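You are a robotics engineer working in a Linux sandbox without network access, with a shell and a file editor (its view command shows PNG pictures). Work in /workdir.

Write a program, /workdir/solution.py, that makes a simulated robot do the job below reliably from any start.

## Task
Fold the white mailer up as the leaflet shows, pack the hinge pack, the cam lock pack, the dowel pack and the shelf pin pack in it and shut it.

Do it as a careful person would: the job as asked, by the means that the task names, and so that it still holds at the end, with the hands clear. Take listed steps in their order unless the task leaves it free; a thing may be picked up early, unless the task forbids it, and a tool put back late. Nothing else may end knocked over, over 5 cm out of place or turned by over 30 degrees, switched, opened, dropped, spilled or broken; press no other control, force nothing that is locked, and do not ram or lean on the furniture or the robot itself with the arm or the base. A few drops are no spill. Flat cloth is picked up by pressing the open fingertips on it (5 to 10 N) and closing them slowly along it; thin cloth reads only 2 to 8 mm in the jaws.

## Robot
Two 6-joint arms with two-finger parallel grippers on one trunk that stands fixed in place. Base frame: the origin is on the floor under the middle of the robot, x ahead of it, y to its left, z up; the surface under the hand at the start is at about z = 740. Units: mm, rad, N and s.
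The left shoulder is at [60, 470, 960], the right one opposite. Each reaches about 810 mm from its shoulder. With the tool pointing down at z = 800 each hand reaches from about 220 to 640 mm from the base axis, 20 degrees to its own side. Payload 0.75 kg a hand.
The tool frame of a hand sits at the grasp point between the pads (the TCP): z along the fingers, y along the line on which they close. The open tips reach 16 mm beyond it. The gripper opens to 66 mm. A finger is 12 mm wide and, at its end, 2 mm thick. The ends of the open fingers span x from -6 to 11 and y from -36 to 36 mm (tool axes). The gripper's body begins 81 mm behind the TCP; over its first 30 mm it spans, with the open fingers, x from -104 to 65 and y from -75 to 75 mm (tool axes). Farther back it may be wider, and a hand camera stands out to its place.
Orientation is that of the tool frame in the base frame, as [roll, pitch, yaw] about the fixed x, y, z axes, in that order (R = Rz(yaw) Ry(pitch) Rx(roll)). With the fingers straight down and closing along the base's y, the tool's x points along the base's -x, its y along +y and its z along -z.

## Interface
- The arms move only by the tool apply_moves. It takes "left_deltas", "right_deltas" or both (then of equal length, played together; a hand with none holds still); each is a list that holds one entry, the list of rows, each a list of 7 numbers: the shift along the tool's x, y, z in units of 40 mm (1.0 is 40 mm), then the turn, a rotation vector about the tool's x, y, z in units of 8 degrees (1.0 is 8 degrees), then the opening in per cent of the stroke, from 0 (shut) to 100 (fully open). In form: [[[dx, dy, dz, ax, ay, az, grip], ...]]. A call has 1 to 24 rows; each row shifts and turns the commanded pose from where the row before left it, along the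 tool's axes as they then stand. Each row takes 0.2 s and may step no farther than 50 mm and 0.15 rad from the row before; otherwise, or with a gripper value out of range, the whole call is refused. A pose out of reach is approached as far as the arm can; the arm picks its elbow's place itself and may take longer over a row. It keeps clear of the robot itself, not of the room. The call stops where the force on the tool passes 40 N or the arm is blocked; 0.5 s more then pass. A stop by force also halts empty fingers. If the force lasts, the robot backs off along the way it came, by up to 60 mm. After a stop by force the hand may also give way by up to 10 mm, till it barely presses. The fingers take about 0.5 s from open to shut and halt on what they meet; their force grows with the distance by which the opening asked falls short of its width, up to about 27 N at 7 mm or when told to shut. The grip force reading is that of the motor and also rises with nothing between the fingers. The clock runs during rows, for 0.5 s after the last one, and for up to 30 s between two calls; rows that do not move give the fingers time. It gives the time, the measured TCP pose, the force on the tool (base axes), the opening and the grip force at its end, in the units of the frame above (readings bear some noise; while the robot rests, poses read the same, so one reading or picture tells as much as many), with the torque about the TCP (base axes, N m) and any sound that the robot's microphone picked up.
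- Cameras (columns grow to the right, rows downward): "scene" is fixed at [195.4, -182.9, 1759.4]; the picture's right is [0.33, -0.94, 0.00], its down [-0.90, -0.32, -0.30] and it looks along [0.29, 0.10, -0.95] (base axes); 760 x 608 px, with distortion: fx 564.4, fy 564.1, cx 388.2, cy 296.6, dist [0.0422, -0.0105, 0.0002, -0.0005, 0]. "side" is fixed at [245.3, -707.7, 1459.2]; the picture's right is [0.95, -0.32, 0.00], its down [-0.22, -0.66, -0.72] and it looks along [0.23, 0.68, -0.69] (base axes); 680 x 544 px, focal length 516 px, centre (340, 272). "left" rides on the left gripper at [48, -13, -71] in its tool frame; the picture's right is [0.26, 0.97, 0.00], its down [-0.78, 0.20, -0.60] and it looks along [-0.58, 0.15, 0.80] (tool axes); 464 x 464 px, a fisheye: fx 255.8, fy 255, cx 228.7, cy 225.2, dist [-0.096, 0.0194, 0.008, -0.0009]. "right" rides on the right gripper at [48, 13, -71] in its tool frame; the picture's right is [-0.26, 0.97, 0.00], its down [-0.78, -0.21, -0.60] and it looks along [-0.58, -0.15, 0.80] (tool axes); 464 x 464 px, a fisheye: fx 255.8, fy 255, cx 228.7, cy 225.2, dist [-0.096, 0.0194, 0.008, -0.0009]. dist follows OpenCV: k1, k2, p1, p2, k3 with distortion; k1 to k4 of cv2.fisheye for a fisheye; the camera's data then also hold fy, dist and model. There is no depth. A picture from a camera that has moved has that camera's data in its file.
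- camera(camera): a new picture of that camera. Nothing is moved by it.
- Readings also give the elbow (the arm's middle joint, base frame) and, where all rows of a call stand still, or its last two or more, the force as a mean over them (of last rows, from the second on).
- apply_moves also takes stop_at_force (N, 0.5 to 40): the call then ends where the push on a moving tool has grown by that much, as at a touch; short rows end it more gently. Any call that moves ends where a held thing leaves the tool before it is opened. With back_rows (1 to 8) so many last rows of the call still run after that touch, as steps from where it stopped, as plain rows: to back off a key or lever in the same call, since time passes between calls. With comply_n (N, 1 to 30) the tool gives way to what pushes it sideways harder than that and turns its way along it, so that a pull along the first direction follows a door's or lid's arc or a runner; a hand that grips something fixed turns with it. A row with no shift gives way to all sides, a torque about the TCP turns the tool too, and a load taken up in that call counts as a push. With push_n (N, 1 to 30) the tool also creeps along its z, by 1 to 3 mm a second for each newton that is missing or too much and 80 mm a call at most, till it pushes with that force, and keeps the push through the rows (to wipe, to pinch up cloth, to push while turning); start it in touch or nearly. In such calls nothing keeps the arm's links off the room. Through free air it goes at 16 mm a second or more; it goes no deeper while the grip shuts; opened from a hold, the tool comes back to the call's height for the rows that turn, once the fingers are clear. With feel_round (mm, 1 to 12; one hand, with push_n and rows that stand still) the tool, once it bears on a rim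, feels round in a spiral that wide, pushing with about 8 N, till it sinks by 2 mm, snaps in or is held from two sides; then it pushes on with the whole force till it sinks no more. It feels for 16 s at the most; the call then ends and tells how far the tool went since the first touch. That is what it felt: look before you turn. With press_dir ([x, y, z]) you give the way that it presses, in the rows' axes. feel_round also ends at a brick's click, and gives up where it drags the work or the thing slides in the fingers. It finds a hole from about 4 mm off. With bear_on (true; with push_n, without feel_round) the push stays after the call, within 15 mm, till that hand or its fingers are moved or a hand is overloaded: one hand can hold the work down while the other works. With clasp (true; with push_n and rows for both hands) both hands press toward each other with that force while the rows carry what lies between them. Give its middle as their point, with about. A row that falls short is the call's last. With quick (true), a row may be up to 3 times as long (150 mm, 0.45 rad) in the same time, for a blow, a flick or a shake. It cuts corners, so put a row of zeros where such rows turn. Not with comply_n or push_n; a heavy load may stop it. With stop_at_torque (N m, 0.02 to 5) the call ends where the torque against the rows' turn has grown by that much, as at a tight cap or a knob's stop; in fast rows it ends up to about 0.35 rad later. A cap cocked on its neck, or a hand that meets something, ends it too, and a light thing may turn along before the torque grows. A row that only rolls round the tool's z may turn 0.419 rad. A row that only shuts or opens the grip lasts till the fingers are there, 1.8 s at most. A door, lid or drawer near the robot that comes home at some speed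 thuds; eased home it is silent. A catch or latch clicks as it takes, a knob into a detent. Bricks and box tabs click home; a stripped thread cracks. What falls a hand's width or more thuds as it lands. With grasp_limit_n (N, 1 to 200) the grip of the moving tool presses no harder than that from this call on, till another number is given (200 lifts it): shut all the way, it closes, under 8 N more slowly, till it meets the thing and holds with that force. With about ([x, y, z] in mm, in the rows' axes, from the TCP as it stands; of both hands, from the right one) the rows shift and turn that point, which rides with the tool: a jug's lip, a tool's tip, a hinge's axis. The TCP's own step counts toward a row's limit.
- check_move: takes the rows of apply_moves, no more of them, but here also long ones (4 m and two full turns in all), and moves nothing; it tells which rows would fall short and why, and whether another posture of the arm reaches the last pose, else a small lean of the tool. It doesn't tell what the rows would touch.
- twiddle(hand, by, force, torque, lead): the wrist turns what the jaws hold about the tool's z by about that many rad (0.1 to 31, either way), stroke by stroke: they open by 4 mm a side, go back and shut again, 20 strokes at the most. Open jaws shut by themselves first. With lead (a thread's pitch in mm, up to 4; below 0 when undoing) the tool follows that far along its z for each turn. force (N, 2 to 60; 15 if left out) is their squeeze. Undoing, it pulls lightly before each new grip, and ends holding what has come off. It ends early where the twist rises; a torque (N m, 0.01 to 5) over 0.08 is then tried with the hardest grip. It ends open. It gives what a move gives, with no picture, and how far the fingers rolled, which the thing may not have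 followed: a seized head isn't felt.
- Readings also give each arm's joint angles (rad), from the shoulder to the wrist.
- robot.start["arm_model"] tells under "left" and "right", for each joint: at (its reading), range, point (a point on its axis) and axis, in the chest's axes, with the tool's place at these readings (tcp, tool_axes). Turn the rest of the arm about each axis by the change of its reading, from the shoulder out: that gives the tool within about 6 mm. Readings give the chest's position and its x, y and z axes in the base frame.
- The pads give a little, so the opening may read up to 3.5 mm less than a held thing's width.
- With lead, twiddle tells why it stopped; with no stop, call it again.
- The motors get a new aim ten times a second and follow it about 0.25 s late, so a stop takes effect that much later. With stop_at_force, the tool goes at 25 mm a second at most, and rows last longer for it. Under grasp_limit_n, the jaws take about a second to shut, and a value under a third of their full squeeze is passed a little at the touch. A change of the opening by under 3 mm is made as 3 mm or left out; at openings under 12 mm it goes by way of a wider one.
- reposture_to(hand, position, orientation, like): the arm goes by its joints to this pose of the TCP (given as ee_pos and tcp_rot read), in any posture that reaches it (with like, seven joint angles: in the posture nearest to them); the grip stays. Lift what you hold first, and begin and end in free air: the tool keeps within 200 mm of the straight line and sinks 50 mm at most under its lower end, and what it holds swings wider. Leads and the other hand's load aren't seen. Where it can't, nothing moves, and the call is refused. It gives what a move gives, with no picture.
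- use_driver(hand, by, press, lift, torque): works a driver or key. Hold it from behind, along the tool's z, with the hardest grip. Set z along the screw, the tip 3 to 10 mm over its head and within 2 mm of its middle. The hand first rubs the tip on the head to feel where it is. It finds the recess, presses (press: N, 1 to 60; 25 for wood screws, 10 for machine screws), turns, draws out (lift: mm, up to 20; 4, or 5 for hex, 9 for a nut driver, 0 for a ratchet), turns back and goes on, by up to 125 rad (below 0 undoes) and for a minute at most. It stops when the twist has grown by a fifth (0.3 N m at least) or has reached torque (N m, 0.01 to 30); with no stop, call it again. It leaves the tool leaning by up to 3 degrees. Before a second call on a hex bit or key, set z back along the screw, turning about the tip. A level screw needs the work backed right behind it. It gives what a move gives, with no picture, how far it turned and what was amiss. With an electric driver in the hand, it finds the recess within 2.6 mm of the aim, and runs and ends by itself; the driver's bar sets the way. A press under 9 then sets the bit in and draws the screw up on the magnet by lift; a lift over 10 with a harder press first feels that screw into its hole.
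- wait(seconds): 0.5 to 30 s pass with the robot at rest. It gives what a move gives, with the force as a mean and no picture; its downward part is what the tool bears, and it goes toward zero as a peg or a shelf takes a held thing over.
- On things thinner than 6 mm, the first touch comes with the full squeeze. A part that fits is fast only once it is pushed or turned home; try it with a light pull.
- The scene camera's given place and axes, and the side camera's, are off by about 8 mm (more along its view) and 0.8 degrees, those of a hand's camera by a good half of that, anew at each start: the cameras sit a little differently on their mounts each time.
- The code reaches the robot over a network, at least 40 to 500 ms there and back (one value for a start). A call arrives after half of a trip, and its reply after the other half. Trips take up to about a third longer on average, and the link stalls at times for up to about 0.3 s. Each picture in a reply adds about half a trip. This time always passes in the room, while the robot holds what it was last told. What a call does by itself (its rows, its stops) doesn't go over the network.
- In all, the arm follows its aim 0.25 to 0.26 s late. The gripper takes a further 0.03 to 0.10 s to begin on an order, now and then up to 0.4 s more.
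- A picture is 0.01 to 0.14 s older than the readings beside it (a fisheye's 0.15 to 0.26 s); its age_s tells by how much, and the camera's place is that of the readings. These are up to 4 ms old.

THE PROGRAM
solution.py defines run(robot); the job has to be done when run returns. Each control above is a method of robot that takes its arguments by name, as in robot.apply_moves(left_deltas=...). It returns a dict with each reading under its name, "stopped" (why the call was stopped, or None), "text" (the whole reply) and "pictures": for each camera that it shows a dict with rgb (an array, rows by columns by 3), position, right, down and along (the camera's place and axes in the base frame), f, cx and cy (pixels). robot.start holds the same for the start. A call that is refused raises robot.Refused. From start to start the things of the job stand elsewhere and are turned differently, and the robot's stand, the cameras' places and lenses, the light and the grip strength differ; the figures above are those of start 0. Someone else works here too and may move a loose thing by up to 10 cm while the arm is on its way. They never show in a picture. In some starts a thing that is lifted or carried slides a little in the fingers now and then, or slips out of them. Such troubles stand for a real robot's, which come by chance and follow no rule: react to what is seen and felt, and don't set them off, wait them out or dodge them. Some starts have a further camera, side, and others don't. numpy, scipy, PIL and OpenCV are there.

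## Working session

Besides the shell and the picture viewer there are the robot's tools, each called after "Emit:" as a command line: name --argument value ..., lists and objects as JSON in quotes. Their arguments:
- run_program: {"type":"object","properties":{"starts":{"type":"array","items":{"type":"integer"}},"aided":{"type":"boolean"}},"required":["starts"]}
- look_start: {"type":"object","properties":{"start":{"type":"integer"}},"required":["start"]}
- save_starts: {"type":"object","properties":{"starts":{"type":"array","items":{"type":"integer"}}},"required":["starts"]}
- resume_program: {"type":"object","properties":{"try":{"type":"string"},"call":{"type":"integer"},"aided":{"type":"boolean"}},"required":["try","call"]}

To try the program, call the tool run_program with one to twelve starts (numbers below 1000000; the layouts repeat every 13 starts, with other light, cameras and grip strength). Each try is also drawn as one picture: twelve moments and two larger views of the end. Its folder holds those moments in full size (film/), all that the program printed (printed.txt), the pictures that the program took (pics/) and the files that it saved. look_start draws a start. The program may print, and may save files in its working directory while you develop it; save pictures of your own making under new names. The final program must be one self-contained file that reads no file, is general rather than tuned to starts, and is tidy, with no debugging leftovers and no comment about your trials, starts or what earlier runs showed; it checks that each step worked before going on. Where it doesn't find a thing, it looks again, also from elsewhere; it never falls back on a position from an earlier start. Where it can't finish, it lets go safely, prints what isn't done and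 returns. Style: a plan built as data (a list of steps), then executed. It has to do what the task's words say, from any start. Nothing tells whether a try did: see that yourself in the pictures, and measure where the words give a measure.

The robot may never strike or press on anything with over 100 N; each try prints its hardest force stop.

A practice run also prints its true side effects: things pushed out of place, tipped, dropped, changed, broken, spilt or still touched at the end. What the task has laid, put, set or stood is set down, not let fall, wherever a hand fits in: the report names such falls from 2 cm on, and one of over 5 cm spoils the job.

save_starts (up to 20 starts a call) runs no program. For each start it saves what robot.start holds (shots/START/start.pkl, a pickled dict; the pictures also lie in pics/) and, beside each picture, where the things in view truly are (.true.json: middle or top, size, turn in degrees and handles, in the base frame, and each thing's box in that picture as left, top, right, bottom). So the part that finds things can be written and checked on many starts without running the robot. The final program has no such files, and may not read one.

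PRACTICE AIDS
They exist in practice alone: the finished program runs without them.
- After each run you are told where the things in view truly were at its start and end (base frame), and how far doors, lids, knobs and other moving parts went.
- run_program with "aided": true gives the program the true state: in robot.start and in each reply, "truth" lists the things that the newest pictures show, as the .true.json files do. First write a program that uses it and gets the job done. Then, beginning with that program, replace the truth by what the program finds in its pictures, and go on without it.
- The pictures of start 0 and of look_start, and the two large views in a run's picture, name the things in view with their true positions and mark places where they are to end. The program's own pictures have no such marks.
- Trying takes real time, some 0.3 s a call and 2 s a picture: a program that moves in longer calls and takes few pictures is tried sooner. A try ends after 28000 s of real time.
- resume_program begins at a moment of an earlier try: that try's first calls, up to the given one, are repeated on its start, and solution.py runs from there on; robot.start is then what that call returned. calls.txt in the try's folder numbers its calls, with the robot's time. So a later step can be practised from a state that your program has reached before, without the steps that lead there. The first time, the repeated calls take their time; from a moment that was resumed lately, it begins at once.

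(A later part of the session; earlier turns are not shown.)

View /workdir/tmp/s.png

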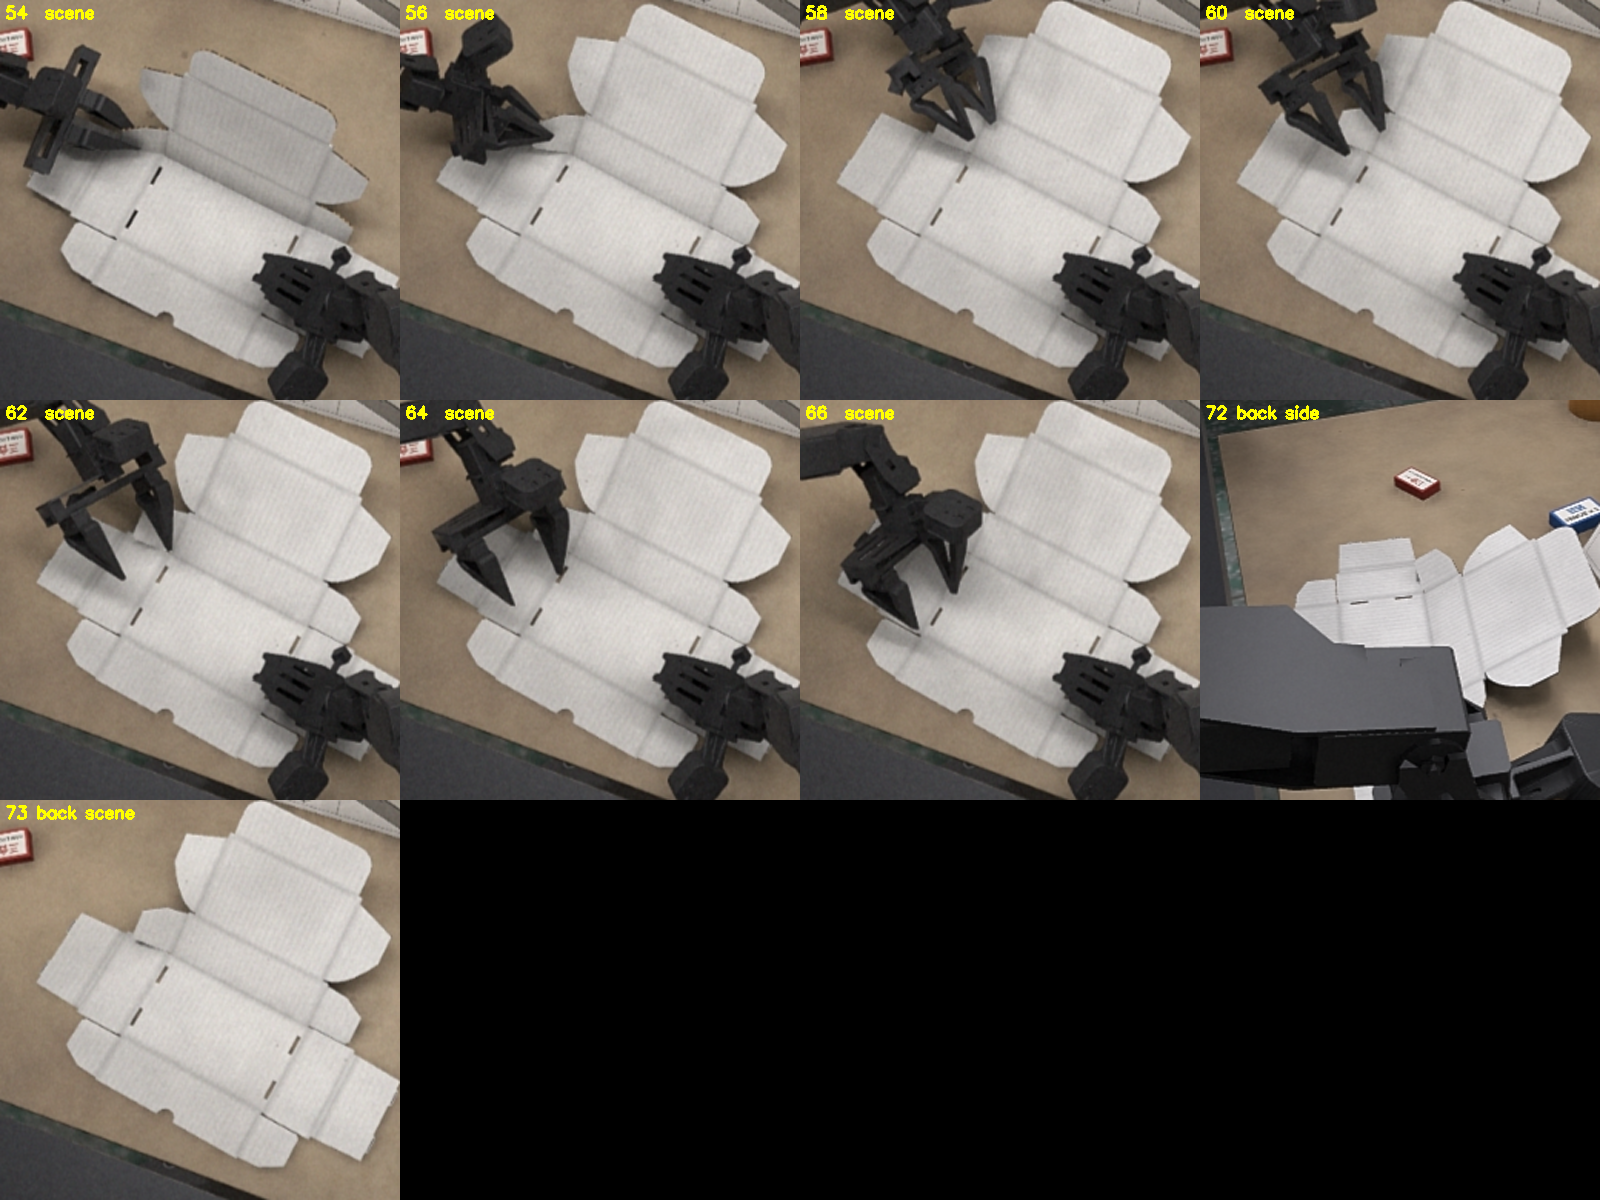

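```bash
cd /workdir/dev; wc -l *.py; cat motion.py; cat steps.py
```

```text
    5 base.py
   10 build.py
  112 calib.py
   50 cam.py
   69 devrt.py
   72 dry.py
   21 exp1.py
    6 exp10.py
   19 exp11.py
   27 exp12.py
   18 exp2.py
   19 exp3.py
   23 exp4.py
   24 exp5.py
   22 exp6.py
   27 exp7.py
   10 exp8.py
   10 exp9.py
   60 fit0.py
  101 kin.py
   88 mailer.py
   31 mot0.py
  170 motion.py
   12 show.py
  245 steps.py
   11 view.py
  132 vision.py
 1394 total
# ---------------------------------------------------------------- moving
from collections import namedtuple

TIP = np.array([2.8, 0.0, 16.0])
DOWN = np.diag([-1.0, 1.0, -1.0])
UP = np.array([0, 0, 1.0])
STIFFNESS = np.array([75.0, 250, 220, 25, 85, 15])
FRICTION = np.array([0.15, 0.95, 0.75, 0.04, 0.12, 0.06])
SOFTNESS = np.array([[0, 2.5, 2.6, 8, 14, 0], [3.5, 10.5, 7.7, 3.5, 2.5, 5.5]]).T / 1000
SOFTNESS_SPREAD = np.array([[1, 1, 1, 6, 8, 1], [1, 2.5, 2, 2, 1, 3]]).T / 1000

# A way point: the middle of the finger ends, the tool's axes, the opening in mm, mm per row to get there,
# and the force (N) with which the fingers push on what they touch there.
Way = namedtuple('Way', 'p R grip pace push', defaults=(None, 30.0, (0.0, 0.0, 0.0)))


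class Unfinished(Exception):
    """The job cannot go on."""


class Arm:
    """One arm, with what has been learnt about the errors of its readings and the softness of its joints."""

    def __init__(self, hand, start):
        self.hand = hand
        tool, view = pose_of(start, hand), View(start['pictures'][hand])
        self.given_mount = tool[1].T @ (view.p - tool[0]), tool[1].T @ view.R
        self.errors = np.zeros(18)
        self.command = tool
        self.reading = self.aim = joints_of(start, hand)
        self.drag, self.trim, self.push = np.zeros(6), np.zeros(6), np.zeros(3)
        self.softness, self.rests = SOFTNESS.copy(), []
        self.grip = 66.0

    def tool(self, q, errors=None):
        e = self.errors if errors is None else errors
        p, R = fk(self.hand, q + e[:6])
        lean, base = rexp(e[9:12]), shoulder(self.hand)
        return lean @ (p - base) + base + e[6:9], lean @ R

    def mount(self, errors=None):
        return nudged(self.given_mount, (self.errors if errors is None else errors)[12:])

    def camera(self, q, errors=None):
        (p, R), (m, M) = self.tool(q, errors), self.mount(errors)
        return p + R @ m, R @ M

    def tip(self, q=None):
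        p, R = self.tool(self.reading if q is None else q)
        return Way(p + R @ TIP, R, self.grip)

    def joints(self, p, R):
        lean, base = rexp(self.errors[9:12]), shoulder(self.hand)
        return ik(self.hand, lean.T @ (p - R @ TIP - base - self.errors[6:9]) + base, lean.T @ R) - self.errors[:6]

    def room(self, p, R):
        """The smallest distance (rad) of any joint from its stop or of the wrist from lying straight."""
        q = self.joints(p, R)
        if np.linalg.norm(self.tip(q).p - p) > 0.5:
            return -1.0
        return min(np.min(q - Q_LOW), np.min(Q_HIGH - q), q[4] - 0.15)

    def learn_softness(self):
        """From a rest in free air: how far each joint sags under load and lags behind its command."""
        self.rests.append((weight_torques(self.hand, self.reading), -self.drag, self.reading - ik(self.hand, *self.command)))
        load, lag, miss = np.transpose(self.rests, (1, 2, 0))
        for j in range(6):
            rows = np.vstack([np.column_stack([load[j], lag[j]]) / 0.002, np.diag(1 / SOFTNESS_SPREAD[j])])
            self.softness[j] = np.linalg.lstsq(rows, np.r_[miss[j] / 0.002, SOFTNESS[j] / SOFTNESS_SPREAD[j]], rcond=None)[0]

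    def track(self, ways):
        """Joint angles, opening and push for each row along the way points. The wrist turns as its joints allow."""
        rows, last = [], self.tip(self.aim)._replace(push=self.push)
        for way in ways:
            grip = last.grip if way.grip is None else way.grip
            q0, q1 = self.joints(last.p, last.R), self.joints(way.p, way.R)
            turn = max(np.linalg.norm(rlog(last.R.T @ way.R)), 0.9 * np.max(np.abs(q1 - q0)[3:]))
            count = int(np.ceil(max(np.linalg.norm(way.p - last.p), 300 * turn, 1e-3) / way.pace))
            for u in np.arange(1, count + 1) / count:
                rows.append((self.joints(last.p + u * (way.p - last.p), self.tool(q0 + u * (q1 - q0))[1]), grip,
                             (1 - u) * np.asarray(last.push) + u * np.asarray(way.push)))
            last = way._replace(grip=grip)
        return rows

    def row(self, q, grip, push):
        """The interface's row toward these joint angles, led by as much as weight, friction and push take away."""
        self.drag = np.clip(self.drag + (q - self.aim) / 0.0012, -1, 1)
        self.aim, self.grip, self.push = q, grip, push
        points, axes, p, R = chain(self.hand, q)
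        torques = np.cross(axes, p + R @ TIP - points) @ push / 1000 + FRICTION * self.drag
        slack = np.maximum(self.softness[:, 1] - FRICTION / STIFFNESS, 0)
        lead = (torques / STIFFNESS + slack * np.clip(torques / FRICTION, -1, 1) + self.trim
                - self.softness[:, 0] * weight_torques(self.hand, q))
        p, R = fk(self.hand, np.clip(q + lead, Q_LOW, Q_HIGH))
        p0, R0 = self.command
        shift, turn = R0.T @ (p - p0), rlog(R0.T @ R)
        shift, turn = shift * min(1, 49 / (np.linalg.norm(shift) + 1e-9)), turn * min(1, 0.148 / (np.linalg.norm(turn) + 1e-9))
        self.command = p0 + R0 @ shift, R0 @ rexp(turn)
        return [float(v) for v in (*(shift / 40), *(np.degrees(turn) / 8), np.clip(grip / 0.66, 0, 100))]


class Body:
    """Both arms and the cameras."""

    def __init__(self, robot):
        self.robot, self.reply = robot, robot.start
        self.arms = {hand: Arm(hand, robot.start) for hand in HANDS}
        self.fixed = {name: None for name in ('scene', 'side') if name in robot.start['pictures']}
        self.heard = ''

    def note(self, reply):
        self.reply = reply
        self.heard += ' '.join(line for line in reply['text'].splitlines() if 'sound' in line.lower() or 'heard' in line.lower())
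        for hand, arm in self.arms.items():
            arm.reading = joints_of(reply, hand)

    def reposture(self, hand, q):
        """Goes by the joints, which also makes the commanded pose known."""
        arm = self.arms[hand]
        p, R = fk(hand, q)
        self.note(self.robot.reposture_to(hand=hand, position=p.tolist(), like=np.insert(q, 2, 0.0).tolist(),
                                          orientation=Rot.from_matrix(R).as_euler('xyz').tolist()))
        arm.command, arm.aim, arm.drag = (p, R), q, np.zeros(6)

    def play(self, tracks, **options):
        count = max(len(track) for track in tracks.values())
        for first in range(0, count, 24):
            rows = {}
            for hand, track in tracks.items():
                rows[hand + '_deltas'] = [[self.arms[hand].row(*track[min(i, len(track) - 1)])
                                           for i in range(first, min(first + 24, count))]]
            self.note(self.robot.apply_moves(**rows, **options))
            if self.reply['stopped']:
                for hand in tracks:
                    arm = self.arms[hand]
                    arm.command, arm.aim, arm.drag, arm.push = pose_of(self.reply, hand), arm.reading, np.zeros(6), np.zeros(3)
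                return False
        return True

    def move(self, squeeze=None, **ways):
        options = {} if squeeze is None else {'grasp_limit_n': squeeze}
        return self.play({hand: self.arms[hand].track(path) for hand, path in ways.items()}, **options)

    def settle(self, *hands, within=1.0, tries=3):
        """Works free hands onto their aims."""
        for _ in range(tries):
            tracks = {}
            for hand in hands:
                arm = self.arms[hand]
                miss = arm.aim - arm.reading
                if np.linalg.norm(arm.tip().p - arm.tip(arm.aim).p) > within:
                    arm.trim = np.clip(arm.trim + 0.6 * miss * (np.abs(arm.drag) > 0.9), -0.02, 0.02)
                    tracks[hand] = [(arm.aim, arm.grip, arm.push)]
                    arm.drag = np.where(np.abs(miss) > 0.001, np.sign(miss), 0.0)
            if not tracks:
                return
            self.play(tracks)

    def look(self, camera):
        picture = self.robot.camera(camera=camera)['pictures'][camera]
        if camera in self.arms:
            return View(picture, self.arms[camera].camera(self.arms[camera].reading))
        return View(picture, self.fixed[camera])


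def aimed(toward, camera_side):
    """Tool axes with the fingers along one direction and the hand camera (tool x) toward another."""
    z = unit(toward)
    x = unit(np.asarray(camera_side, float) - z * np.dot(camera_side, z))
    return np.column_stack([x, np.cross(z, x), z])
# ---------------------------------------------------------------- folding
OTHER = {'left': 'right', 'right': 'left'}
CHISEL = np.array([(x, y, 0) for x in (-5.0, 5.0) for y in (0.0, 2.0)])
OUT, BACK = np.array([1.0, 0, 0]), np.array([0, 1.0, 0])


def leaning(degrees, toward):
    """The direction from the finger ends to the wrist, so far from upright."""
    a = np.radians(degrees)
    return np.cos(a) * UP + np.sin(a) * unit(toward)


class Side:
    """The mailer as one hand sees it: x outward on that hand's side, y toward the lid, z above the table."""

    def __init__(self, mailer, hand):
        self.hand, self.origin = hand, np.array([mailer.x, mailer.y, TABLE])
        self.axes = rz(mailer.yaw) @ np.diag([SIDE[hand], 1.0, 1.0])

    def way(self, point, wrist, camera, grip=0.0, finger=None, pace=30.0, push=(0, 0, 0), low=False):
        """Brings the finger ends, or the pad of the finger on one side, to a point (low: their lowest corner)."""
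        R = aimed(-self.axes @ np.asarray(wrist, float), self.axes @ np.asarray(camera, float))
        p = self.origin + self.axes @ np.asarray(point, float)
        signs = (1, -1) if finger is None else (np.sign(R[:, 1] @ self.axes @ np.asarray(finger, float)),)
        if finger is not None:
            p = p - R[:, 1] * signs[0] * grip / 2
        if low:
            p = p - UP * min(np.min(CHISEL * [1, s, 1] @ R[2]) for s in signs)
        return Way(p, R, grip, pace, self.axes @ np.asarray(push, float))

    def on(self, panel, folds, point, wrist, camera, grip=0.0, finger=None, pace=30.0, push=(0, 0, 0)):
        """The same, with all given on the flat blank and carried along by a panel of this side."""
        shape = Mailer(0, 0, 0, folds)
        wrist, camera, push = shape.along([wrist, camera, push], panel)
        return self.way(shape.at(point, panel) - TABLE * UP, wrist, camera, grip,
                        None if finger is None else shape.along(finger, panel), pace, push)


def backed(way, distance, pace=30.0):
    """The same pose, drawn back along the fingers."""
    return Way(way.p - distance * way.R[:, 2], way.R, way.grip, pace)


def lifted(way, height, pace=30.0):
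    return Way(way.p + height * UP, way.R, way.grip, pace)


class Job:
    def __init__(self, body, mailer):
        self.body, self.mailer = body, mailer

    def side(self, hand):
        return Side(self.mailer, hand)

    def go(self, tag='', squeeze=None, **ways):
        done = self.body.move(squeeze, **ways)
        trace(self, tag, list(ways))
        return done

    def ready(self, hand):
        return self.side(hand).way((250, -30, 150), leaning(15, OUT), (0.3, -1, 0), pace=40)

    def here(self, hand):
        arm = self.body.arms[hand]
        return arm.tip(arm.aim)

    def hold(self, hand, point, lean, camera=-BACK, force=15.0, toward=OUT):
        """Pins the card to the table with the shut fingers."""
        on = self.side(hand).way((*point, CARD), leaning(lean, toward), camera, pace=5, low=True)
        now = self.here(hand)
        way_in = [backed(on, 120, 40)]
        if self.body.arms[hand].push.any():
            way_in = [now, backed(now, 10, 10)] + ([] if np.trace(now.R.T @ on.R) > 2.8 else [backed(now, 120), *way_in])
        self.go('hold', **{hand: way_in + [backed(on, 10), on, on._replace(push=-UP * force / 2), on._replace(push=-UP * force)]})

    def let_go(self, hand):
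        on = self.here(hand)
        self.go('let go', **{hand: [on, backed(on, 10, 10), backed(on, 120), self.ready(hand)]})


def slide_blank(job, goal):
    """Drags the flat blank along the table under the fingers of both hands."""
    start, ways = job.mailer, {}
    count = int(max(np.hypot(goal.x - start.x, goal.y - start.y), 150 * abs(goal.yaw - start.yaw)) / 8) + 1
    poses = [Mailer(*((1 - u) * np.array([start.x, start.y, start.yaw]) + u * np.array([goal.x, goal.y, goal.yaw])))
             for u in np.linspace(0, 1, count + 1)]
    for hand in HANDS:
        R = aimed((0.3, 0.3 * SIDE[hand], -1), (-1, 0, 0))
        points = np.array([pose.at((140 * SIDE[hand], -10, CARD / 2 + 1)) for pose in poses])
        drag = np.gradient(points, axis=0)
        drag *= 1.6 / np.linalg.norm(drag, axis=1, keepdims=True)
        path = [Way(p, R, 0.0, 20.0, pull - 3 * UP) for p, pull in zip(points, drag)]
        ways[hand] = [lifted(path[0], 100, 40), lifted(path[0], 10), lifted(path[0], 0, 5), path[0]._replace(push=-3 * UP), *path, path[-1], path[-1]]
    job.go('over', **{hand: path[:2] for hand, path in ways.items()})
    job.go('slide', **{hand: path[2:] for hand, path in ways.items()})
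    job.go('off', **{hand: [lifted(path[-1], 0), lifted(path[-1], 10, 10), lifted(path[-1], 100), parked(hand)] for hand, path in ways.items()})
    job.mailer = goal


def catch_edge(job, hand, edge, outward, camera, tilt, aside=(0, 0, 0)):
    """Bends a flat panel up so that it keeps a gap beneath it: one finger presses on the card beyond the
    crease, the other closes on the cut edge just above the table, and the hand tilts about the first."""
    side, outward, hover = job.side(hand), np.asarray(outward, float), 0.7
    pivot = np.array([*edge, CARD]) - 62 * outward

    def way(degrees, width=66.0, grip=66.0, push=0.0, pace=8.0):
        return side.way(pivot, leaning(-degrees, outward) + aside, camera, width, -outward, pace, -push * UP, low=True)._replace(grip=grip)

    for _ in range(5):
        level = np.degrees((hover - CARD) / 66)
        job.go('over', **{hand: [lifted(way(level), 60, 40), lifted(way(level), 8), way(level, pace=4), way(level, push=7), way(level, push=14)]})
        if job.body.reply[hand + '_torque'] @ np.cross(side.axes @ outward, UP) > 0:
            hover += 1.0
            continue
        job.go('shut', 6, **{hand: [way(level, 62, 52, 14)] * 5})
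        width = job.body.reply[hand + '_opening']
        if width > 56:
            job.go('tilt', **{hand: [way(8, width, 52, 14, 6), way(tilt, width - 1, 50, 14, 12)]})
        caught = job.body.reply[hand + '_opening'] > 54.5
        top = tilt if width > 56 else level
        job.go('open', 200, **{hand: [way(top, 66, 66, 6)] * 2 + [way(top), lifted(way(top / 2), 25, 20), lifted(way(0), 60)]})
        if caught:
            return
        hover -= 0.8
    raise Unfinished('a panel could not be lifted off the table')


def swing(crease, length, outward, wrist, angles):
    """Where the end of a pad goes to push a panel round its crease: on its edge at first, then on its face."""
    points = []
    for a in np.radians(angles):
        along, behind = np.cos(a) * outward + np.sin(a) * UP, np.sin(a) * outward - np.cos(a) * UP
        below, lead = np.interp(a, (0.4, 1.2), (9, 18)), np.interp(a, (0.7, 1.2), (6, 0))
        end = (length - lead) * along - below * (wrist if wrist @ behind < 0 else along)
        points.append(np.array([*crease, CARD / 2]) + end + behind * CARD / 2)
    return points


def raise_front(job, hand='left'):
    job.hold(OTHER[hand], (80, -10), 40, BACK, force=22)
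    side, wrist = job.side(hand), unit((0.15, -0.1, 1))
    catch_edge(job, hand, (72, -115), -BACK, OUT, 38, 0.15 * OUT)
    points = swing((72, -56.6), 58.4, -BACK, unit((0, -0.1, 1)), np.arange(17, 151, 7.0))
    ways = [side.way(point, wrist, OUT, 66.0, -BACK, pace=8) for point in [points[0] - 11 * BACK] + points]
    job.go('front over', **{hand: [lifted(ways[0], 40)] + ways[:6]})
    job.go('front over', **{hand: ways[6:12]})
    job.go('front over', **{hand: ways[12:]})
    look(job, 'side')
    job.go('front back', **{hand: [way._replace(pace=16) for way in ways[-1:6:-2]] + [lifted(ways[7], 60), job.ready(hand)]})
    job.let_go(OTHER[hand])
    job.mailer = job.mailer.folded({'front': 75})


def raise_back(job, hand='left'):
    job.hold(OTHER[hand], (80, -20), 40, BACK, force=22)
    side = job.side(hand)
    catch_edge(job, hand, (147, 74), OUT, -BACK, 30, -0.2 * BACK)

    def spatula(x, z, pace):
        return side.way((x, 88, z), leaning(49, OUT), -BACK, 26.0, -UP, pace)

    def grip(angle, gap=6.0, pace=10.0):
        ear, slant = np.interp(angle, (45, 60, 75, 90), (42, 33, 20, 3)), np.radians(np.interp(angle, (0, 15, 45, 75, 95), (0, 12, 20, 29, 32)))
        return side.on('right back ear', {'back': angle, 'right back ear': ear}, (108, np.interp(angle, (0, 60), (88, 94)), 0),
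                       (np.cos(slant), np.sin(slant), 0), -BACK, gap, pace=pace)

    def fork(angle, behind=CARD / 2, x=76.0, pace=10.0):
        lean, roll, heading = (np.interp(angle, (38, 60, 90, 115, 145), row) for row in ((69, 69, 65, 55, 45), (30, 45, 60, 60, 45), (27, 30, 35, 42, 45)))
        toward = rz(np.radians(heading)) @ OUT
        wrist, across = leaning(lean, toward), leaning(lean - 90, toward)
        across = rexp(np.radians(roll) * wrist) @ across
        return side.way(Mailer(0, 0, 0, {'back': angle}).at((x, 116, -behind), 'back') - TABLE * UP, wrist, np.cross(wrist, across), 66.0, -across, pace)

    job.go('under', **{hand: [spatula(165, 30, 30), spatula(153, 6, 8), spatula(135, 6, 5), spatula(118, 9, 5), grip(0, 12, 4), grip(0)]})
    for part in ((5, 15, 30), (45, 60), (75, 85, 95)):
        job.go('back up', **{hand: [grip(a) for a in part]})
    look(job, 'scene')
    job.go('back ease', **{hand: [grip(a, pace=16) for a in (75, 60, 45)] + [grip(42, 25), backed(grip(42, 25), 70, 20)]})
    look(job, 'scene')
    job.go('behind', **{hand: [backed(fork(38, 6), 80), fork(38, 6, pace=15)]})
    look(job, 'scene')
    for part in ((45, 60), (75, 90), (105, 120), (133, 145)):
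        job.go('back over', **{hand: [fork(a) for a in part]})
        look(job, 'scene')
    job.go('back ease', **{hand: [fork(a, pace=18) for a in (120, 90, 65)] + [fork(62, 6), backed(fork(62, 6), 90, 20)]})
    job.go('away', **{hand: [job.ready(hand)]})
    job.let_go(OTHER[hand])
    job.mailer = job.mailer.folded({'back': 70})


def turn_ear(job, hand, wall):
    side, end = job.side(hand), 1.0 if wall == 'back' else -1.0
    name = 'right %s ear' % wall
    ways = []
    for angle in (-35, -10, 15, 35, 55, 75, 95, 115, 135, 152):
        lean = job.mailer.folds[wall]
        point = Mailer(0, 0, 0, {wall: lean, name: angle}).at((95 + 38, end * (56.6 + 27), -CARD / 2 - 4), name) - TABLE * UP
        ways.append(side.way(point, leaning(np.interp(angle, (30, 120), (38, 25)), (1, -0.15, 0)), -BACK, pace=9))
    job.go('ear in', **{hand: [backed(ways[0], 90, 40), ways[0]._replace(pace=20), *ways[1:]]})
    job.go('ear back', **{hand: [way._replace(pace=16) for way in ways[-2:3:-1]] + [backed(ways[4], 70)]})
    job.mailer = job.mailer.folded({'%s %s ear' % (hand, wall): 75})


def turn_ears(job, hand):
    job.hold(OTHER[hand], (28, -5), 20)
    for wall in ('front', 'back'):
        turn_ear(job, hand, wall)
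    job.go('away', **{hand: [job.ready(hand)]})
    job.let_go(OTHER[hand])


def flap_point(outer, apex, along, behind=CARD / 2):
    """A point on the outer face of the inner wall, this far from its crease."""
    shape = Mailer(0, 0, 0, {'right outer': outer, 'right top': apex / 2, 'right inner': apex / 2})
    return shape.at((164.4 + along, 0, -behind), 'right inner') - TABLE * UP


def curl_side(job, hand):
    side, wrist = job.side(hand), leaning(8, OUT)
    catch_edge(job, hand, (221, 0), 60, OUT, wrist, -BACK, 48.0)
    points = swing((161, 0), 60, OUT, wrist, np.arange(16, 90, 8.0))
    points += [flap_point(*row) for row in ((0, 100, 38), (10, 110, 36), (25, 112, 35), (40, 112, 35), (55, 112, 35), (70, 110, 35), (84, 108, 35))]
    leans = np.interp(np.arange(len(points)), (0, 9, len(points)), (8, 20, 30))
    ways = [side.way(point, leaning(lean, OUT), -BACK, 66.0, OUT, pace=8) for point, lean in zip([points[0] + 6 * OUT] + points, [8, *leans])]
    for part in (ways[:11], ways[11:14], ways[14:]):
        job.go('curl', **{hand: part})
    job.go('curl back', **{hand: [side.way(flap_point(*row), leaning(30, OUT), -BACK, 66.0, OUT, pace=14) for row in ((60, 85, 35), (36, 55, 35))]
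                           + [side.way((190, 0, 130), leaning(30, OUT), -BACK, 66.0, OUT)]})


def roll_side(job, hand):
    side = job.side(hand)

    def fork(x, z, lean, grip, pace=8):
        return side.way((x, 0, z), leaning(lean, OUT), -BACK, grip, OUT, pace)

    job.go('fork', **{hand: [fork(230, 120, 45, 40, 30), fork(205, 28, 45, 40, 30)]})
    for part in ([fork(150, 28, 45, 40)], [fork(120, 34, 45, 40), fork(101, 36, 45, 40)], [fork(100, 34, 25, 40), fork(100, 32, 10, 36)],
                 [fork(100, 24, 3, 28, 4), fork(100, 16, 0, 22, 4)], [fork(100, 13, 0, 16, 2), fork(100, 13, 0, 12, 2)]):
        job.go('roll', **{hand: part})
        look(job, hand)
    squeeze = fork(100, 13, 0, 10.5)
    job.go('squeeze', **{hand: [squeeze._replace(grip=0.0)] * 4})
    job.go('open', **{hand: [squeeze._replace(grip=26.0)] * 3})
    job.go('up', **{hand: [lifted(squeeze._replace(grip=26.0), 80, 15), job.ready(hand)]})
```

```bash
cd /workdir/dev; cat kin.py; cat mailer.py; cat cam.py
```

```text
import numpy as np
from scipy.spatial.transform import Rotation as Rot

HANDS = ('left', 'right')
SIDE = {'left': -1.0, 'right': 1.0}
UPPER_ARM = np.array([59.6, 0.0, 300.0])
FOREARM, HAND = 300.0, 199.8
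Q_LOW = np.array([-3.054, -1.815, 0.035, -3.054, -1.832, -3.054])
Q_HIGH = np.array([3.054, 1.221, 3.106, 3.054, 2.199, 3.054])


def rz(a):
    c, s = np.cos(a), np.sin(a)
    return np.array([[c, -s, 0], [s, c, 0], [0, 0, 1.0]])


def ry(a):
    c, s = np.cos(a), np.sin(a)
    return np.array([[c, 0, s], [0, 1.0, 0], [-s, 0, c]])


def rx(a):
    c, s = np.cos(a), np.sin(a)
    return np.array([[1.0, 0, 0], [0, c, -s], [0, s, c]])


def rexp(v):
    return Rot.from_rotvec(np.asarray(v, float)).as_matrix()


def rlog(R):
    return Rot.from_matrix(R).as_rotvec()


def unit(v):
    v = np.asarray(v, float)
    return v / np.linalg.norm(v)


def shoulder(hand):
    return np.array([60.0, -470.0 * SIDE[hand], 960.0])


def chain(hand, q):
    """Points on the six joint axes, the axes, and the tool's pose."""
    s = SIDE[hand]
    R1 = rz(s * q[0])
    R2 = R1 @ ry(q[1])
    R3 = R2 @ ry(q[2])
    R4 = R3 @ rz(s * q[3])
    R5 = R4 @ ry(q[4])
    R6 = R5 @ rz(s * q[5])
    S = shoulder(hand)
    E = S + R2 @ UPPER_ARM
    W = E + R3[:, 2] * FOREARM
    points = np.array([S, S, E, W, W, W])
    axes = np.array([s * R1[:, 2], R1[:, 1], R1[:, 1], s * R3[:, 2], R4[:, 1], s * R5[:, 2]])
    return points, axes, W + R6[:, 2] * HAND, R6


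def fk(hand, q):
    return chain(hand, q)[2:]


def jacobian(hand, q):
    points, axes, p, _ = chain(hand, q)
    return np.vstack([np.cross(axes, p - points).T, axes.T])


def weight_torques(hand, q):
    """About how hard the arm's own weight loads each joint (N m)."""
    points, axes, p, R = chain(hand, q)
    S, E, W = points[[0, 2, 3]]
    torques = np.zeros(6)
    for mass, middle, joints in ((0.8, S + 0.7 * (E - S), 2), (0.75, E + 0.55 * (W - E), 4), (1.0, p + R @ [-12, 0, -110], 6)):
        torques[:joints] += np.sum(axes * np.cross(middle - points, [0, 0, -0.00981 * mass]), 1)[:joints]
    return torques


def ik(hand, p, R):
    """Elbow-up, wrist-down joint angles for a tool pose (the nearest ones if it is out of reach)."""
    s = SIDE[hand]
    w = np.asarray(p, float) - R[:, 2] * HAND - shoulder(hand)
    azimuth = np.arctan2(w[1], w[0])
    r, d = np.hypot(w[0], w[1]), np.linalg.norm(w)
    a, bend = np.linalg.norm(UPPER_ARM), np.arctan2(UPPER_ARM[0], UPPER_ARM[2])
    elbow = np.arccos(np.clip((d * d - a * a - FOREARM ** 2) / (2 * a * FOREARM), -1, 1))
    lift = np.arctan2(r, w[2]) - np.arctan2(FOREARM * np.sin(elbow), a + FOREARM * np.cos(elbow)) - bend
    elbow += bend
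    M = (rz(azimuth) @ ry(lift + elbow)).T @ R
    return np.array([s * azimuth, lift, elbow, s * np.arctan2(M[1, 2], M[0, 2]),
                     np.arccos(np.clip(M[2, 2], -1, 1)), s * np.arctan2(M[2, 1], -M[2, 0])])


def joints_of(reply, hand):
    return np.delete(np.array(reply[hand + '_joint angles'], float), 2)


def pose_of(reply, hand):
    return (np.array(reply[hand + '_ee_pos'], float),
            Rot.from_euler('xyz', reply[hand + '_tcp_rot']).as_matrix())
# ---------------------------------------------------------------- the mailer
# Blank coordinates: origin in the middle of the bottom, x to the right, y toward the lid, z up
# from the card's middle plane. Only the right half is listed; the left one is its mirror image.

TABLE = 740.0
CARD = 2.8
HALF_OUTLINE = np.array([
    (0, -104.5), (5.5, -106), (9.3, -110), (10.5, -115), (95, -115), (95, -113.5), (122, -111),
    (147, -97.5), (147, -62), (144, -59.5), (147, -57.5), (157.5, -57.5), (157.5, -54), (221, -50.5),
    (221, 50.5), (157.5, 54), (157.5, 57.5), (147, 57.5), (144, 59.5), (147, 62), (147, 97.5),
    (122, 111), (97, 113.5), (97, 119), (108, 125), (122, 141), (137, 166), (137, 201), (88, 218.5),
    (88, 225), (82.5, 225), (82.5, 255), (80, 266), (71, 274.5), (60, 277), (0, 277)], float)
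SLOTS = [np.array([(88.7, y - 11.7), (88.7, y + 11.7), (93.3, y + 11.7), (93.3, y - 11.7), (88.7, y - 11.7)])
         for y in (-30, 30)]


def mirrored(half):
    return list(half) + [(-x, y) for x, y in half[::-1]]


def make_panels():
    """name: (parent, point on the crease, direction away from the crease, corners)."""
    panels = {
        'bottom': (None, (0, 0), (0, 1), mirrored([(98.2, -56.6), (98.2, 56.6)])),
        'front': ('bottom', (0, -56.6), (0, -1), mirrored([(95, -115), (95, -56.6)])),
        'back': ('bottom', (0, 56.6), (0, 1), mirrored([(95, 56.6), (95, 115.3)])),
        'lid': ('back', (0, 115.3), (0, 1), mirrored([(87.5, 115.3), (87.5, 225.5)])),
        'flap': ('lid', (0, 225.5), (0, 1), mirrored([(82.5, 225.5), (82.5, 255), (80, 266), (71, 274.5), (60, 277)])),
    }
    for side, s in (('left', -1), ('right', 1)):
        for name, parent, x, corners in (
                ('front ear', 'front', 95, [(95, -113.5), (122, -111), (147, -97.5), (147, -62), (144, -59.5), (95, -58.5)]),
                ('back ear', 'back', 95, [(95, 58.5), (144, 59.5), (147, 62), (147, 97.5), (122, 111), (95, 113.5)]),
                ('outer', 'bottom', 98.2, [(98.2, -57.5), (157.5, -57.5), (157.5, 57.5), (98.2, 57.5)]),
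                ('top', side + ' outer', 157.5, [(157.5, -54), (164.4, -53.6), (164.4, 53.6), (157.5, 54)]),
                ('inner', side + ' top', 164.4, [(164.4, -53.6), (221, -50.5), (221, 50.5), (164.4, 53.6)]),
                ('wing', 'lid', 87.5, [(87.5, 117), (97, 119), (108, 125), (122, 141), (137, 166), (137, 201), (87.5, 218.5)])):
            panels[side + ' ' + name] = (parent, (s * x, 0), (s, 0), [(s * u, v) for u, v in corners[::s]])
    return panels


PANELS = make_panels()


class Mailer:
    """Where the mailer lies and how far each crease is folded (degrees)."""

    def __init__(self, x, y, yaw, folds=None):
        self.x, self.y, self.yaw = x, y, yaw
        self.folds = dict.fromkeys(PANELS, 0.0)
        self.folds.update(folds or {})

    def folded(self, folds):
        return Mailer(self.x, self.y, self.yaw, {**self.folds, **folds})

    def frame(self, panel='bottom'):
        """Shift and turn that take blank coordinates on that panel to the room."""
        parent, (u, v), (du, dv), _ = PANELS[panel]
        if parent is None:
            return np.array([self.x, self.y, TABLE + CARD / 2]), rz(self.yaw)
        p, R = self.frame(parent)
        turn = rexp(np.radians(self.folds[panel]) * np.array([dv, -du, 0.0]))
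        crease = np.array([u, v, 0.0])
        return p + R @ (crease - turn @ crease), R @ turn

    def at(self, point, panel='bottom'):
        p, R = self.frame(panel)
        return p + np.asarray(point, float) @ R.T

    def along(self, direction, panel='bottom'):
        return np.asarray(direction, float) @ self.frame(panel)[1].T


def outline_samples(step=5.0):
    """Points along the flat blank's cut edges, with their outward normals."""
    points, normals = [], []
    for line in [HALF_OUTLINE] + SLOTS:
        for a, b in zip(line[:-1], line[1:]):
            length = np.linalg.norm(b - a)
            if length < 5:
                continue
            t = (b - a) / length
            for u in np.linspace(0, length, max(1, int((length - 3) / step)) + 2)[1:-1]:
                for s in (1, -1):
                    points.append([s * (a[0] + t[0] * u), a[1] + t[1] * u, CARD / 2])
                    normals.append([s * t[1], -t[0], 0])
    return np.array(points), np.array(normals)

import cv2


class View:
    """A picture with the pose and lens of its camera."""

    def __init__(self, picture, pose=None):
        self.rgb = picture['rgb']
        self.focal = np.array([picture['f'], picture.get('fy', picture['f'])], float)
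        self.centre = np.array([picture['cx'], picture['cy']], float)
        self.fisheye = picture.get('model') == 'fisheye'
        self.dist = np.array(picture.get('dist', np.zeros(5)), float)
        if pose is None:
            u, _, vt = np.linalg.svd(np.column_stack([picture['right'], picture['down'], picture['along']]))
            pose = np.array(picture['position'], float), u @ vt
        self.p, self.R = pose

    def project(self, points, pose=None):
        p, R = pose or (self.p, self.R)
        c = (np.asarray(points, float) - p) @ R
        k = self.dist
        if self.fisheye:
            r = np.maximum(np.hypot(c[..., 0], c[..., 1]), 1e-9)
            t = np.minimum(np.arctan2(r, c[..., 2]), 1.6)
            t2 = t * t
            xy = c[..., :2] * (t * (1 + t2 * (k[0] + t2 * (k[1] + t2 * (k[2] + t2 * k[3])))) / r)[..., None]
        else:
            x, y = c[..., 0] / c[..., 2], c[..., 1] / c[..., 2]
            r2 = x * x + y * y
            g = 1 + r2 * (k[0] + r2 * (k[1] + r2 * k[4]))
            xy = np.stack([x * g + 2 * k[2] * x * y + k[3] * (r2 + 2 * x * x),
                           y * g + k[2] * (r2 + 2 * y * y) + 2 * k[3] * x * y], -1)
        return xy * self.focal + self.centre

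    def rays(self, pixels):
        xy = ((np.asarray(pixels, float) - self.centre) / self.focal).reshape(-1, 1, 2)
        if self.fisheye:
            xy = cv2.fisheye.undistortPoints(xy, np.eye(3), self.dist)
        else:
            xy = cv2.undistortPoints(xy, np.eye(3), self.dist)
        d = np.column_stack([xy.reshape(-1, 2), np.ones(len(xy))]) @ self.R.T
        return d / np.linalg.norm(d, axis=1, keepdims=True)

    def on_plane(self, pixels, z):
        d = self.rays(pixels)
        return self.p + d * ((z - self.p[2]) / d[:, 2:])

    def sample(self, points, image=None):
        uv = self.project(points).astype(np.float32)
        return cv2.remap(self.rgb if image is None else image, uv[..., 0], uv[..., 1], cv2.INTER_LINEAR)
```

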